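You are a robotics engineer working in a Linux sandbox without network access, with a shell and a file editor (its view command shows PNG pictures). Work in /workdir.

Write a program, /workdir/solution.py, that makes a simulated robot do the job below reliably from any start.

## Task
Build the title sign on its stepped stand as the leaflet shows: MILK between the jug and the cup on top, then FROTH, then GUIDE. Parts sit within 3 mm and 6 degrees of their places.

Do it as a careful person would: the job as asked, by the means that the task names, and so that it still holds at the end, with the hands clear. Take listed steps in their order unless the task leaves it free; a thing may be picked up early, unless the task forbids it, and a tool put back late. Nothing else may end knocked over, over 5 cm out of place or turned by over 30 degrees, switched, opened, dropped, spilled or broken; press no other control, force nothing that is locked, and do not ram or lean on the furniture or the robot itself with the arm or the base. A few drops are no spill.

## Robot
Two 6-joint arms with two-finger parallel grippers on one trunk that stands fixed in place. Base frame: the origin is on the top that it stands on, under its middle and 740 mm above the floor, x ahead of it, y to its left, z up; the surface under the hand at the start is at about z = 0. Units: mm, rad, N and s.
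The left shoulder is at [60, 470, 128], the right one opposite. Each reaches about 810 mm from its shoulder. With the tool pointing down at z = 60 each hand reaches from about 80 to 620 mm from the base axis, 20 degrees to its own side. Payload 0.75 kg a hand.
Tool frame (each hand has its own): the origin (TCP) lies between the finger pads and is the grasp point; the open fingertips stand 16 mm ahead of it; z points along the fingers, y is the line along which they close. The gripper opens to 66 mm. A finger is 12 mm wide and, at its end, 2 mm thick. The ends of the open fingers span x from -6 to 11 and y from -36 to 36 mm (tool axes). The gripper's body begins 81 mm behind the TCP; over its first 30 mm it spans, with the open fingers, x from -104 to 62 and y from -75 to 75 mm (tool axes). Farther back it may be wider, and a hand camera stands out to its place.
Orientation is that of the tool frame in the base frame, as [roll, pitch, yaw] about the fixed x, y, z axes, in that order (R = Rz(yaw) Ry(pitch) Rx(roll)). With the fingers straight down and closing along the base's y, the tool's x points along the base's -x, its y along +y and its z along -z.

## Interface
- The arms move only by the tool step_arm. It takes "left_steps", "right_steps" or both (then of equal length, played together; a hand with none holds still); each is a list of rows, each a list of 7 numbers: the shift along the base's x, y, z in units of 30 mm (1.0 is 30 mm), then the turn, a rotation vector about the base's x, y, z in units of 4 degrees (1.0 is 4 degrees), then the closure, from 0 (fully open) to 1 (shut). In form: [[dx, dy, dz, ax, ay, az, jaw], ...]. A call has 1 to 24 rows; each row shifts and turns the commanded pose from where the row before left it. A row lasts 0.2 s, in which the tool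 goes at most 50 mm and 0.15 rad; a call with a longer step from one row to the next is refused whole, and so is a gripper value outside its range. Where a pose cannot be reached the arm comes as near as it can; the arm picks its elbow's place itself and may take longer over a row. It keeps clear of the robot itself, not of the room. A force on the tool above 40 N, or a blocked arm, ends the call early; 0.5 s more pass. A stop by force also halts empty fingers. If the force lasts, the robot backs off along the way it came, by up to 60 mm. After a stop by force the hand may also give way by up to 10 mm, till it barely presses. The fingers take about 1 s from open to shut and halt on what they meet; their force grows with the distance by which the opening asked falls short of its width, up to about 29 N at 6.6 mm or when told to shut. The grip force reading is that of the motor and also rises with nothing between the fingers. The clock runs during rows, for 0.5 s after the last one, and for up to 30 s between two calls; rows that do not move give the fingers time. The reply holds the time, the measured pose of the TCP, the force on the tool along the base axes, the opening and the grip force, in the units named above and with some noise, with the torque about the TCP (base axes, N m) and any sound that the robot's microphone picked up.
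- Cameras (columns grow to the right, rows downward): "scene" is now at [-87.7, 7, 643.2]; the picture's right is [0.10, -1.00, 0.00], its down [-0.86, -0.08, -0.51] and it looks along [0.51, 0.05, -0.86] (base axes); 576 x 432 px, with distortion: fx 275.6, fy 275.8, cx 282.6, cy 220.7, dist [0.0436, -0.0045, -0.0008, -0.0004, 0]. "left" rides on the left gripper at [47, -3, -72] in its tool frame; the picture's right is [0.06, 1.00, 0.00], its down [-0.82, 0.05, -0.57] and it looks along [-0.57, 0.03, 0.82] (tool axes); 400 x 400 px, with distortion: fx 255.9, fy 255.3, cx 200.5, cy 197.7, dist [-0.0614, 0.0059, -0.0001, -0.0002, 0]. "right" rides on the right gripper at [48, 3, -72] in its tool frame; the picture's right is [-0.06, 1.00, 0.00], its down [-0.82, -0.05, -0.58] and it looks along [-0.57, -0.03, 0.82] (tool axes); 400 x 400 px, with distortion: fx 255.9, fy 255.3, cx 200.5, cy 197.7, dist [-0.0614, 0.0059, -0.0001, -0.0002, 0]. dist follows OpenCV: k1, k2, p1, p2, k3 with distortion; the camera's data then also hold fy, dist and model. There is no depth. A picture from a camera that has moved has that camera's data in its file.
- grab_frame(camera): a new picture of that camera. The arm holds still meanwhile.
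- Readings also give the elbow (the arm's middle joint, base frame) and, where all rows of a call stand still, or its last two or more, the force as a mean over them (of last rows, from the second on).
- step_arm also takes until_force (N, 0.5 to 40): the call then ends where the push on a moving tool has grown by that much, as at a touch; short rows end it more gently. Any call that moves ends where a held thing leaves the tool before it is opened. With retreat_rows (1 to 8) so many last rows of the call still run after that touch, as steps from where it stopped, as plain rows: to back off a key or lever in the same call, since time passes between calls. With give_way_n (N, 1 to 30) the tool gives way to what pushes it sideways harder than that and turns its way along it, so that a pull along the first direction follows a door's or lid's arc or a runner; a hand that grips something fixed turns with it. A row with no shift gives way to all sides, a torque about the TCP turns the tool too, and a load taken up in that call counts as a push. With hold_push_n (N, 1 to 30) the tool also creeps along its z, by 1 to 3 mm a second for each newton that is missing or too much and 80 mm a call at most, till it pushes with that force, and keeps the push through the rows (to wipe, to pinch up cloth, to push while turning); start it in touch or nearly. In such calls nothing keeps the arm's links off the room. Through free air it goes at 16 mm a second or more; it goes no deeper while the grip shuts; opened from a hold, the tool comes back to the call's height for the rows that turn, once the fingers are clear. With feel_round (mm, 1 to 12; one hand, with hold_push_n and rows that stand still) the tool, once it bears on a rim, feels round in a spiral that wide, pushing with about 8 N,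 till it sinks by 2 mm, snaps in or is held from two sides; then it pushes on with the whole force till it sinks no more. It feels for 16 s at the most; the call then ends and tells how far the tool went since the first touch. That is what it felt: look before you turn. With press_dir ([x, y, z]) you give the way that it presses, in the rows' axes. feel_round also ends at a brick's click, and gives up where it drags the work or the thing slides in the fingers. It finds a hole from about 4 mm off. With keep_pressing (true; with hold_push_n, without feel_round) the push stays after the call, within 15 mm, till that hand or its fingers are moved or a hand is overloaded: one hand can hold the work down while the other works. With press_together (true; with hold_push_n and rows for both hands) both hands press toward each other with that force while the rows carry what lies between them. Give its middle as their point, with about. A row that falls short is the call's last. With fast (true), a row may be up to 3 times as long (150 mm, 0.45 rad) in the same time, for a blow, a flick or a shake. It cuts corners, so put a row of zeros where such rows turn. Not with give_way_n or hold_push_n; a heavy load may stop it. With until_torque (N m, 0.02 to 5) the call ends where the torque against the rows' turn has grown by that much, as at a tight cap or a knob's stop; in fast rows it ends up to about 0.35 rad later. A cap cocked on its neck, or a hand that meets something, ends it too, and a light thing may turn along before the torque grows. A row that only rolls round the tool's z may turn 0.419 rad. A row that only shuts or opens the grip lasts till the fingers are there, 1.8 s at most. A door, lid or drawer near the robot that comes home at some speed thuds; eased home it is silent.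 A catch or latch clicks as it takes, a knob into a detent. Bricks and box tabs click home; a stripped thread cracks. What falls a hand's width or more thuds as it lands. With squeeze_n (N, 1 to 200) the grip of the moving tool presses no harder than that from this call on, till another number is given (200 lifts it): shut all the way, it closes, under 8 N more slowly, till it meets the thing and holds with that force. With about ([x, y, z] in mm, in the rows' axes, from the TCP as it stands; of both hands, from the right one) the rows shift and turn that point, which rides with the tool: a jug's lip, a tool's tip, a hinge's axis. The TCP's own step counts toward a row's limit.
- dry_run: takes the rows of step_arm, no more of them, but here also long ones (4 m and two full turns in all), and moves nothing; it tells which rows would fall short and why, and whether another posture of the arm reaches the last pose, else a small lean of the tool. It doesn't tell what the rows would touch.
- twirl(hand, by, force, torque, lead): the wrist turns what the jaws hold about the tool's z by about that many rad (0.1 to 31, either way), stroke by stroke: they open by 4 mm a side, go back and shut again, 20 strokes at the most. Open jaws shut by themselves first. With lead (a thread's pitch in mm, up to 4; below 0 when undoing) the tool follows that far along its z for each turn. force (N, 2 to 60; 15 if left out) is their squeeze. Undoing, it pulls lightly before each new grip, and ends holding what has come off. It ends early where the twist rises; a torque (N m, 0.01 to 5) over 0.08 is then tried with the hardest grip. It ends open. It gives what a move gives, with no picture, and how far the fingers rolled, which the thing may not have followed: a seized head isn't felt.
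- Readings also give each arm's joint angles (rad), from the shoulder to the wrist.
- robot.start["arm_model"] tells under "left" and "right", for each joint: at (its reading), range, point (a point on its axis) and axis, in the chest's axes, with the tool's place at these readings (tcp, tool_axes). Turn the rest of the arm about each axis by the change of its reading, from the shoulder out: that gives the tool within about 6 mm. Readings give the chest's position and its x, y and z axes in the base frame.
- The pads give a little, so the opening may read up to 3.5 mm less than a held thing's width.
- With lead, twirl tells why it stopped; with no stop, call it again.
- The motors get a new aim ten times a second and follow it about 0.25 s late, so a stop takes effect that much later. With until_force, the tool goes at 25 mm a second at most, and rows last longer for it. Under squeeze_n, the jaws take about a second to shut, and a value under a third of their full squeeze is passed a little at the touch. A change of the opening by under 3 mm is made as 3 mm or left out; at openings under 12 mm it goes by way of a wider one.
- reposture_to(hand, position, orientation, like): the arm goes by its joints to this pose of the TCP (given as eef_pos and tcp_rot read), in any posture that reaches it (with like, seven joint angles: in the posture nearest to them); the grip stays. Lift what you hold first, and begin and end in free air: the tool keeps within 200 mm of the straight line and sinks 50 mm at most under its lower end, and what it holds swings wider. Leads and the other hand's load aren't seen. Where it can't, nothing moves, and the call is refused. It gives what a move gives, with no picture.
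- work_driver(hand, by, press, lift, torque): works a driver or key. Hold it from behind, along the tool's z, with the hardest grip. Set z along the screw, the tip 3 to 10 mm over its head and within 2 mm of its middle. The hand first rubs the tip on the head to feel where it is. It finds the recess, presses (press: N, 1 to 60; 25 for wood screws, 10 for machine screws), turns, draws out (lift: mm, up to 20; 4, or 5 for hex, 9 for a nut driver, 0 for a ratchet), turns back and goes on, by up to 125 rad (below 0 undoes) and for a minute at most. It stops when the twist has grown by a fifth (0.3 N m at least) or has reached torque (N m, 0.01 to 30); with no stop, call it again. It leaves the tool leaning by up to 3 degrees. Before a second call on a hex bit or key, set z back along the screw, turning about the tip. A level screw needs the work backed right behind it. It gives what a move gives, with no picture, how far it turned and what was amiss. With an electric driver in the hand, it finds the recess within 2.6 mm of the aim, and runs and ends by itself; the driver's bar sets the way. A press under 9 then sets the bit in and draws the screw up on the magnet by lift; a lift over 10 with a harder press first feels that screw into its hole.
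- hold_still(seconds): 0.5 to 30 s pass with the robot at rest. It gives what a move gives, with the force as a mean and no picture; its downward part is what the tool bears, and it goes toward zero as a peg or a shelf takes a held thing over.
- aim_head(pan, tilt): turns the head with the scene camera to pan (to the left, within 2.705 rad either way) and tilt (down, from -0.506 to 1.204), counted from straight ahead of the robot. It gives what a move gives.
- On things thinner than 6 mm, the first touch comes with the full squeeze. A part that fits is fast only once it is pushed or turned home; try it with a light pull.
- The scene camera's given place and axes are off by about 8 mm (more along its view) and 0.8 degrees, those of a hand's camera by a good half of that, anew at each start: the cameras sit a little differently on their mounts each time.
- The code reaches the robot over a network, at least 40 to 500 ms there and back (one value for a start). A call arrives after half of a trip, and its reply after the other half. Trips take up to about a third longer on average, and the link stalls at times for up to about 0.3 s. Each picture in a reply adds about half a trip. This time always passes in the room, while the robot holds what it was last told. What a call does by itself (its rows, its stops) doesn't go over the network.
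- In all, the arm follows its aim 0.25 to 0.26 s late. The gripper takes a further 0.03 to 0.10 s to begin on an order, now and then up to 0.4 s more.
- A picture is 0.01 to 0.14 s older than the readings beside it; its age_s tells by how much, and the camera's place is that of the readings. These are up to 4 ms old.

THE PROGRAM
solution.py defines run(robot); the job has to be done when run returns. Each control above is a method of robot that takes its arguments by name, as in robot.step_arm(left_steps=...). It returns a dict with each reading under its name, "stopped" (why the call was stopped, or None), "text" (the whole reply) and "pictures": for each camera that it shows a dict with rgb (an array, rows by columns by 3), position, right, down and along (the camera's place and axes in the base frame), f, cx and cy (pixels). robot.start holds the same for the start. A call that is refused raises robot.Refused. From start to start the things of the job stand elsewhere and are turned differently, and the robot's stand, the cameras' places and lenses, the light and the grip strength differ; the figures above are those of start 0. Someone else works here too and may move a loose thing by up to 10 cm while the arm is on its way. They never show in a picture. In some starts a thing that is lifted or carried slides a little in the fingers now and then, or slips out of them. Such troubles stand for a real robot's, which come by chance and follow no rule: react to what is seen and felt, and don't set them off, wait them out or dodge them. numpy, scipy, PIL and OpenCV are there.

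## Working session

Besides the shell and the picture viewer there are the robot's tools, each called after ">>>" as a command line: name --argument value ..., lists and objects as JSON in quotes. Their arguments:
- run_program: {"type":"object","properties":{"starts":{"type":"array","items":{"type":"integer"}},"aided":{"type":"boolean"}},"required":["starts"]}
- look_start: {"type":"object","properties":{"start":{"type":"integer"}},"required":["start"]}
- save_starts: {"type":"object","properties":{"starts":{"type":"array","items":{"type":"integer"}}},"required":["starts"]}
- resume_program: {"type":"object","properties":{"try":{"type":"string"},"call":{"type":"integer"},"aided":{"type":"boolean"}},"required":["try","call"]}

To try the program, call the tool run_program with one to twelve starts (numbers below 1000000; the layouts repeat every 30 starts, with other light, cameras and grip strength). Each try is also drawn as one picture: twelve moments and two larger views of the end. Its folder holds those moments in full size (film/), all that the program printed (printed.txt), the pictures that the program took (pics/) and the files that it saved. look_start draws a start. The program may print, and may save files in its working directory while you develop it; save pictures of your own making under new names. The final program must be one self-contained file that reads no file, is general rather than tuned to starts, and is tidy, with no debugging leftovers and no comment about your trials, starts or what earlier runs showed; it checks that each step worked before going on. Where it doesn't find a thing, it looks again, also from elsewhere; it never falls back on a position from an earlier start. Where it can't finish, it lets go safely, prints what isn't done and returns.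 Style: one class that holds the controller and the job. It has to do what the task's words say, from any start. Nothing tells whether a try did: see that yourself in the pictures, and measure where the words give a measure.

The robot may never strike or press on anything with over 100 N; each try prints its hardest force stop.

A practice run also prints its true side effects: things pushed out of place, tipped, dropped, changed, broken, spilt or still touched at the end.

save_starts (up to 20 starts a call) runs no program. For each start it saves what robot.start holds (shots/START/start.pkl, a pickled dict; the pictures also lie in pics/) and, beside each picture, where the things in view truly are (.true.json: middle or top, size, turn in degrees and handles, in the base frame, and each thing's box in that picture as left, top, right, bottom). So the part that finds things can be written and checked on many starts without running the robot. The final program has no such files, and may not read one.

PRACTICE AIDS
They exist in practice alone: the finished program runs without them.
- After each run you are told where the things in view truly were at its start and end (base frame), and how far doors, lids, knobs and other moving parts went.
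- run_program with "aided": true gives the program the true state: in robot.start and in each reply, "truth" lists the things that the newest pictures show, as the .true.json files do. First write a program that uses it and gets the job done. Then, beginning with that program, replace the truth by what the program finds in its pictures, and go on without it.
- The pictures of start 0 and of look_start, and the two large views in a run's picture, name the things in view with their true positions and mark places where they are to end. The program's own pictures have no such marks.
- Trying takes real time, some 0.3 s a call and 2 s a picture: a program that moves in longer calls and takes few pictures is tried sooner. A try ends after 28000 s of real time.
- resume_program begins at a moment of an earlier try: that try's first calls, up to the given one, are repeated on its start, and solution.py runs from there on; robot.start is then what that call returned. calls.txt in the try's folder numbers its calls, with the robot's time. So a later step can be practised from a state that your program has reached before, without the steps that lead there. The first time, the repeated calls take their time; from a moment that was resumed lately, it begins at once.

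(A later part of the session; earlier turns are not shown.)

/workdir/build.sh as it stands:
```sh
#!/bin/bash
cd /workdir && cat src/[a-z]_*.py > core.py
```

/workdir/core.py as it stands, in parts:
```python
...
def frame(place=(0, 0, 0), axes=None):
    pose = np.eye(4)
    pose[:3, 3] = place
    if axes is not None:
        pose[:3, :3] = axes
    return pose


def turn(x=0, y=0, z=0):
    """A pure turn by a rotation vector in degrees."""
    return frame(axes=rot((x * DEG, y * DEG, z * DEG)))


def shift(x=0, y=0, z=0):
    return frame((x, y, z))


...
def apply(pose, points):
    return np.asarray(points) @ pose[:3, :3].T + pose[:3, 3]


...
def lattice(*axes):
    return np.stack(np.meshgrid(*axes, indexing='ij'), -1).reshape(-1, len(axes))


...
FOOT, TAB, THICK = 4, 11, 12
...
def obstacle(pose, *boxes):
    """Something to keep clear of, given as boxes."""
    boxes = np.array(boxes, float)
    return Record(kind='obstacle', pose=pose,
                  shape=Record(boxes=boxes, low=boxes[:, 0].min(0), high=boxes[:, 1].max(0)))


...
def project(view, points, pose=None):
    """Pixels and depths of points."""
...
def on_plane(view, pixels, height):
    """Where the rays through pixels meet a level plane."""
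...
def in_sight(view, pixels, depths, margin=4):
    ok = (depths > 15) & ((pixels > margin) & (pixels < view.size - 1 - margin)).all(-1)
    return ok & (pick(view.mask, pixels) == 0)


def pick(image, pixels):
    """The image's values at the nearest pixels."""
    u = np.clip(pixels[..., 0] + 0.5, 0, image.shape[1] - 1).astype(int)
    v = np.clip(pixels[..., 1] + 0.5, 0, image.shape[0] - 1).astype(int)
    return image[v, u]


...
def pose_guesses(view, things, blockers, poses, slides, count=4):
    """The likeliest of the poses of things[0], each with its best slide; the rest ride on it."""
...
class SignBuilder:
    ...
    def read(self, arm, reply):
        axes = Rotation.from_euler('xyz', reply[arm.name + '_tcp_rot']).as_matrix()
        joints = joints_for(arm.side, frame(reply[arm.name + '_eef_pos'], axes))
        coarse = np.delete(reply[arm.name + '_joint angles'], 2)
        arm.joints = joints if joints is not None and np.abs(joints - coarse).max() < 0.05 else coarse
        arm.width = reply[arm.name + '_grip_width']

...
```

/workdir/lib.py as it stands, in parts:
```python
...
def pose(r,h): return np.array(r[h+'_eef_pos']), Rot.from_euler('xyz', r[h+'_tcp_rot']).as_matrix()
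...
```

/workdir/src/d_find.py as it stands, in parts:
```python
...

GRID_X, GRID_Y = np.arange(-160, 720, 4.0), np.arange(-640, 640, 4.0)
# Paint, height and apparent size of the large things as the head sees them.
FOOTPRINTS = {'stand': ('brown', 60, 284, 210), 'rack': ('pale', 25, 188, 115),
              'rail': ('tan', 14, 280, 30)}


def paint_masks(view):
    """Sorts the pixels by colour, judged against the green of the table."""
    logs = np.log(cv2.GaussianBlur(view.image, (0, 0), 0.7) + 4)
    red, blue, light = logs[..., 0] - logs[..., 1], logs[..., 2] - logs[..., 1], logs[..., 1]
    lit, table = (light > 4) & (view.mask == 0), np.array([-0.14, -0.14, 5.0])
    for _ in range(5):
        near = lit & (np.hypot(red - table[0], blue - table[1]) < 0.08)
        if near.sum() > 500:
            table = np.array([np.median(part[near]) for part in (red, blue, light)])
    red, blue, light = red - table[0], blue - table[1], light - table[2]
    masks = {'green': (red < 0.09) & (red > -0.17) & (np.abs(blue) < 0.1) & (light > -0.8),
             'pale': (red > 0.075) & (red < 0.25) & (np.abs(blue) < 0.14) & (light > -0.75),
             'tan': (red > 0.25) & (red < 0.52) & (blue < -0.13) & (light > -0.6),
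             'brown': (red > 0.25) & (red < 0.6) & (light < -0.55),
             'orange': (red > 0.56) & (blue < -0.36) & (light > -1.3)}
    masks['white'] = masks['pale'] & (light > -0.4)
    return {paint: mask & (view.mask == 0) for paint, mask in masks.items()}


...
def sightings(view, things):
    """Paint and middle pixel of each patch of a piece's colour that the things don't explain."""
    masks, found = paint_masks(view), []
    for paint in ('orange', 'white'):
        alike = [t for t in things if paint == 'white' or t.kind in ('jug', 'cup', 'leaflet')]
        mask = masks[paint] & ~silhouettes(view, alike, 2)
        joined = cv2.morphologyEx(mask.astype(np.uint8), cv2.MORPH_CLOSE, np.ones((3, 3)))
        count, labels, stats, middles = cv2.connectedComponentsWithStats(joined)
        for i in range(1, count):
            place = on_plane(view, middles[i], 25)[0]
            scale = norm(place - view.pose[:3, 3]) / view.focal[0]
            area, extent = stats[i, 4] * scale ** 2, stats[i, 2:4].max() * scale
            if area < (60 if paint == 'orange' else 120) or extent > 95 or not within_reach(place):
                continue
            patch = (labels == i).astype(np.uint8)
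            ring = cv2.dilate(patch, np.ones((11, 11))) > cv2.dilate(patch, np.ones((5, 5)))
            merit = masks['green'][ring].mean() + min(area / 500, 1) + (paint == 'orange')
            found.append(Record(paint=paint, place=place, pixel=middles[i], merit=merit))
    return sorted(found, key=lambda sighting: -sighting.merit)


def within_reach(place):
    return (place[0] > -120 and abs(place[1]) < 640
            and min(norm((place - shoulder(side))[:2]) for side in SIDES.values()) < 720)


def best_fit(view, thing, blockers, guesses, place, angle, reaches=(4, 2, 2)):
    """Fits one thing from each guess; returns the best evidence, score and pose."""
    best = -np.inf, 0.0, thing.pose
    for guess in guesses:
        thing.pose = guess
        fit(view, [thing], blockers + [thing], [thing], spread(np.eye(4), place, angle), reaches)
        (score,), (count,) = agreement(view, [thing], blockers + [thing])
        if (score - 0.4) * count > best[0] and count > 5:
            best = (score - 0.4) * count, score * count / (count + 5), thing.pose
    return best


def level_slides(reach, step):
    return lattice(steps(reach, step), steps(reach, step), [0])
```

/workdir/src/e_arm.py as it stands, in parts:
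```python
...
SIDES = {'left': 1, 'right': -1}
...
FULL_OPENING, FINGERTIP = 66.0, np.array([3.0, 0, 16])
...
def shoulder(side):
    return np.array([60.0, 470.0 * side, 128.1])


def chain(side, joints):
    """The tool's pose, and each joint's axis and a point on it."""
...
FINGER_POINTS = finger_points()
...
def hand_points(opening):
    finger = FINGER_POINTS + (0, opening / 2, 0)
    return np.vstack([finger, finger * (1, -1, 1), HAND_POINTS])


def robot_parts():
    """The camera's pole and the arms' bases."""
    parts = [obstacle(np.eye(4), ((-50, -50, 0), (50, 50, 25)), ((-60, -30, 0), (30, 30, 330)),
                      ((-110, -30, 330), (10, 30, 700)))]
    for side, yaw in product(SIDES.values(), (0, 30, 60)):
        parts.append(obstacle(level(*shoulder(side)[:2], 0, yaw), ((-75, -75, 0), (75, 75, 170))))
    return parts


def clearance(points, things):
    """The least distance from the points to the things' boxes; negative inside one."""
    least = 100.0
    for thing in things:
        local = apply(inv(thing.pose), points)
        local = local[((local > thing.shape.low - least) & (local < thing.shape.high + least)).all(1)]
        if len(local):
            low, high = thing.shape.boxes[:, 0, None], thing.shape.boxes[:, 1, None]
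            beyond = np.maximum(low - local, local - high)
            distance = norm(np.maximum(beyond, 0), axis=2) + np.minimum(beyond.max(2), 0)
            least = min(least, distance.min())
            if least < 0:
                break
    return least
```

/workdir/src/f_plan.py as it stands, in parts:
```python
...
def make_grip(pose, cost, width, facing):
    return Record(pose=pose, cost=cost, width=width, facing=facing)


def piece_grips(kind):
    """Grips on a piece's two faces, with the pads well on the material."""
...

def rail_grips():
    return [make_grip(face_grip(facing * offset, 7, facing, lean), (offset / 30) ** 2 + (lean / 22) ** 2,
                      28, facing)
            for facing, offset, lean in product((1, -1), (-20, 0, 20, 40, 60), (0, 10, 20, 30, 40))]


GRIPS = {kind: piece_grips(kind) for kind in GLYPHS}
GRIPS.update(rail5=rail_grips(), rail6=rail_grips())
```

View /workdir/tmp/a.png

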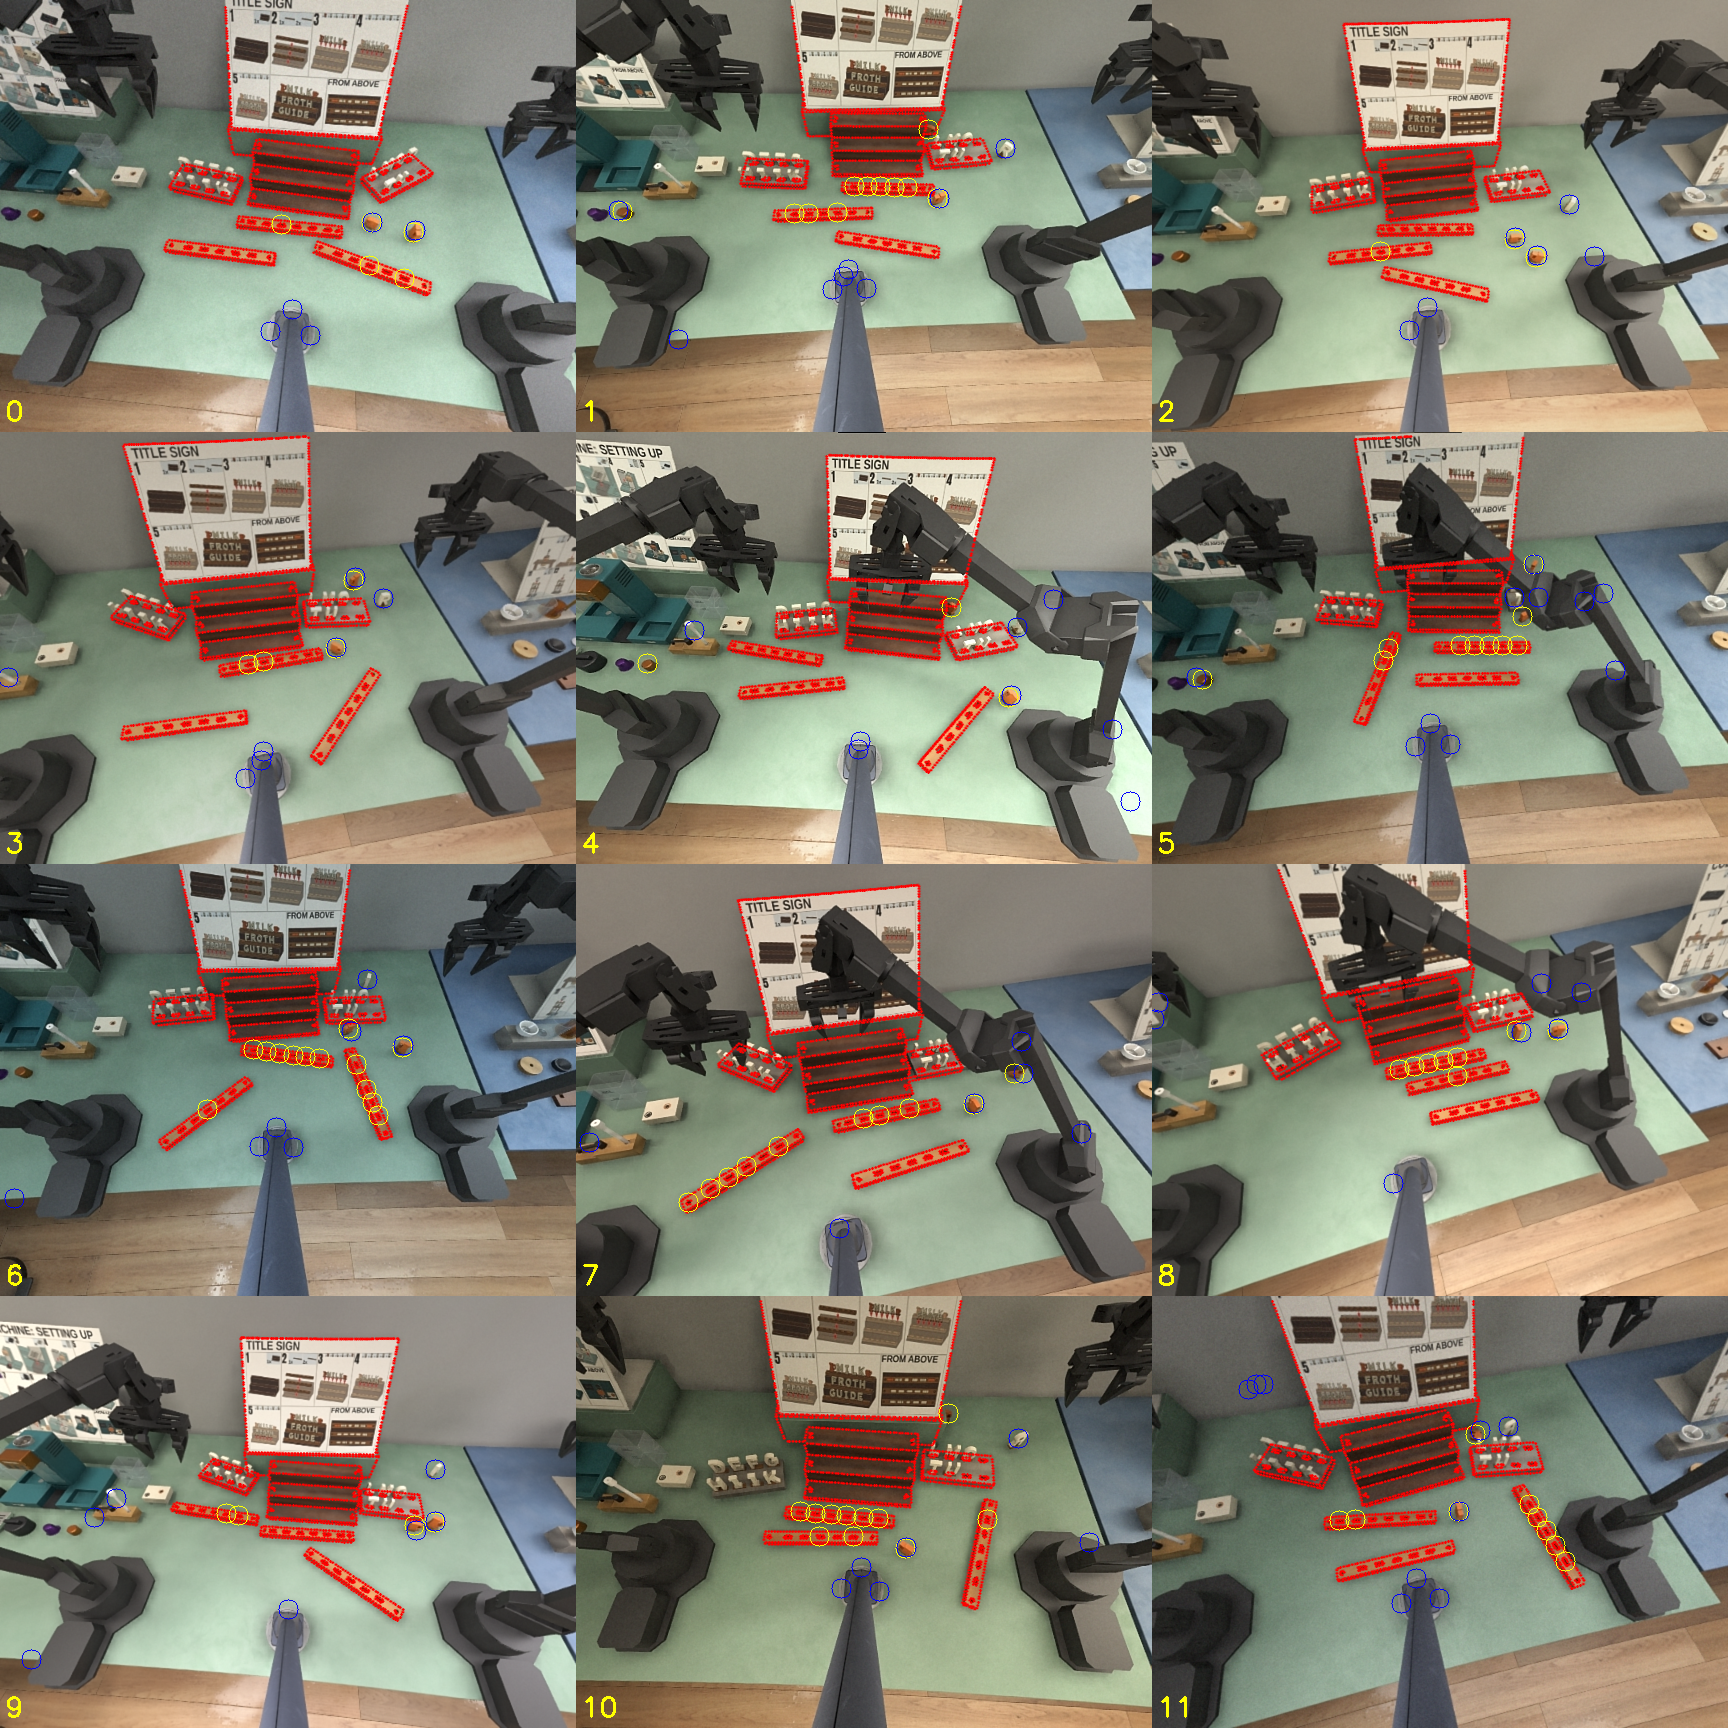

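```bash
cd /workdir && python - <<'E'
p='src/d_find.py'; s=open(p).read()
s=s.replace('''GRID_X, GRID_Y = np.arange(-160, 720, 4.0), np.arange(-640, 640, 4.0)
''','''GRID_X, GRID_Y = np.arange(-160, 760, 4.0), np.arange(-800, 800, 4.0)
HEAD_AIMS = ((0, 1.05), (-0.6, 1.0), (0.6, 1.0))
''')
s=s.replace("""              'rail': ('tan', 14, 280, 30)}
""","""              'rail5': ('tan', 14, 280, 30), 'rail6': ('tan', 14, 280, 30)}
# A loose piece stands on its tab or lies on either face.
RESTS = (shift(z=TAB), shift(z=THICK / 2) @ turn(x=-90), shift(z=THICK / 2) @ turn(x=90))
""")
s=s.replace("""             'pale':""","""             'blue': (red < -0.05) & (red > -0.45) & (blue > 0.25) & (light > -0.8),
             'pale':""")
s=s.replace("""    masks['white'] = masks['pale'] & (light > -0.4)
""","""    halo = cv2.dilate(masks['orange'].astype(np.uint8), np.ones((7, 7))) > 0
    masks['white'] = masks['pale'] & (light > -0.4) & ~halo
""")
s=s.replace("""alike = [t for t in things if paint == 'white' or t.kind in ('jug', 'cup', 'leaflet')]""","""alike = [t for t in things if paint == 'white' or t.kind not in ('stand', 'rack')]""")
s=s.replace("""            found.append(Record(paint=paint, place=place, pixel=middles[i], merit=merit))""","""            found.append(Record(paint=paint, place=place, pixel=middles[i], merit=merit))""")
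a=s.index("def within_reach"); b=s.index("def best_fit")
s=s[:a]+'''def within_reach(place):
    nearest = min(norm((place - shoulder(side))[:2]) for side in SIDES.values())
    return place[0] > -120 and abs(place[1]) < 680 and 115 < nearest < 720 and norm(place[:2]) > 65


def clutter_heights(view, known):
    """For each cell of the table, how tall something unknown standing there could be."""
    masks = paint_masks(view)
    bare = (masks['green'] | masks['blue'] | known).astype(np.uint8)
    bare = cv2.morphologyEx(bare, cv2.MORPH_CLOSE, np.ones((6, 6)))
    cells = lattice(GRID_X, GRID_Y, [0])
    heights, covered = np.zeros(len(cells)), np.arange(len(cells))
    for height in range(0, 300, 10):
        pixels, depths = project(view, cells[covered] + (0, 0, height))
        covered = covered[(pick(bare, pixels) == 0) & in_sight(view, pixels, depths)]
        heights[covered] += 10
    return cv2.dilate(heights.reshape(len(GRID_X), -1), np.ones((5, 5)))


def cell_values(grid, points):
    return pick(grid, (points[:, 1::-1] - (GRID_Y[0], GRID_X[0])) / 4)


'''+s[b:]
s+='''def resting_guesses(view, thing, blockers, pixel, floor):
    """Likely poses of a loose piece that shows at this pixel, on a surface of this height."""
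    guesses = []
    for rest in RESTS:
        centre = apply(rest, (0, 0, FOOT + 19))
        place = on_plane(view, pixel, floor + centre[2])[0]
        poses = [frame(place) @ turn(z=yaw) @ frame(-centre) @ rest for yaw in range(0, 360, 10)]
        thing.pose = poses[0]
        guesses += pose_guesses(view, [thing], blockers, poses, level_slides(22, 2))
    return guesses


'''
open(p,'w').write(s)

p='src/e_arm.py'; s=open(p).read()
a=s.index("    parts = [obstacle(np.eye(4)"); b=s.index("    for side, yaw in product(SIDES")
s=s[:a]+'''    parts = [obstacle(np.eye(4), ((-48, -48, 0), (48, 48, 25)), ((-50, -25, 0), (25, 25, 130)),
                      ((-95, -25, 130), (0, 25, 330)), ((-170, -40, 330), (-40, 40, 700)))]
'''+s[b:]
s=s.replace("def clearance(points",'''def arm_outlines(side, joints):
    """Sets of points whose hulls cover an arm's base, its links and its hand."""
    tool, _, pivots = chain(side, joints)
    cube = lattice(*[(-50, 50)] * 3)
    return [lattice((-190, 110), (-110, 110), (0, 30)) + pivots[0] * (1, 1, 0),
            apply(tool, lattice((-110, 70), (-80, 80), (-200, 20)))] + [
        np.vstack([a + cube, b + cube]) for a, b in zip([pivots[0] * (1, 1, 0), *pivots[1:4]], pivots[1:5])]


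def clearance(points''')
open(p,'w').write(s)

p='src/f_plan.py'; s=open(p).read()
s=s.replace('''def rail_grips''','''def foot_grips():
    """Grips across the foot's ends, by which a lying piece can be stood up."""
    return [make_grip(turn(z=180 * face) @ shift(0, 0.5, -0.5) @ turn(z=90) @ turn(y=180 - lean)
                      @ turn(z=180) @ frame(-FINGERTIP), 12 + abs(lean - 45) / 5, 34, 0)
            for face, lean in product((0, 1), (41, 45, 49))]


def rail_grips''').replace("piece_grips(kind) for kind","piece_grips(kind) + foot_grips() for kind")
open(p,'w').write(s)
E
./build.sh; python - <<'E'
from harness import *
for g in foot_grips()[1::3]:
    print(g.pose[:3])
    for r in RESTS: P=apply(r@g.pose,hand_points(44)); print('  low',P[:,2].min(), P[len(FINGER_POINTS)*2:,2].min(),(r@g.pose)[:3,2], 'cam',apply(r@g.pose,(47,0,-72)))
E
```

```text
[[ -0.     1.     0.    -0.  ]
 [  0.71   0.     0.71 -12.94]
 [  0.71   0.    -0.71   8.69]]
  low 6.9644660940672605 9.792893218813436 [ 0.    0.71 -0.71] cam [ -0.   -30.61 103.84]
  low 1.7523340597112984 23.177669529663696 [ 0.   -0.71 -0.71] cam [-0.   92.84 36.61]
  low -201.38939366884497 -201.38939366884497 [0.   0.71 0.71] cam [ -0.   -92.84 -24.61]
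[[-0.   -1.   -0.    0.  ]
 [-0.71  0.   -0.71 12.94]
 [ 0.71  0.   -0.71  8.69]]
  low 6.9644660940672605 9.792893218813436 [-0.   -0.71 -0.71] cam [  0.    30.61 103.84]
  low -201.38939366884497 -201.38939366884497 [-0.   -0.71  0.71] cam [  0.    92.84 -24.61]
  low 1.7523340597112949 23.177669529663696 [-0.    0.71 -0.71] cam [  0.   -92.84  36.61]
```

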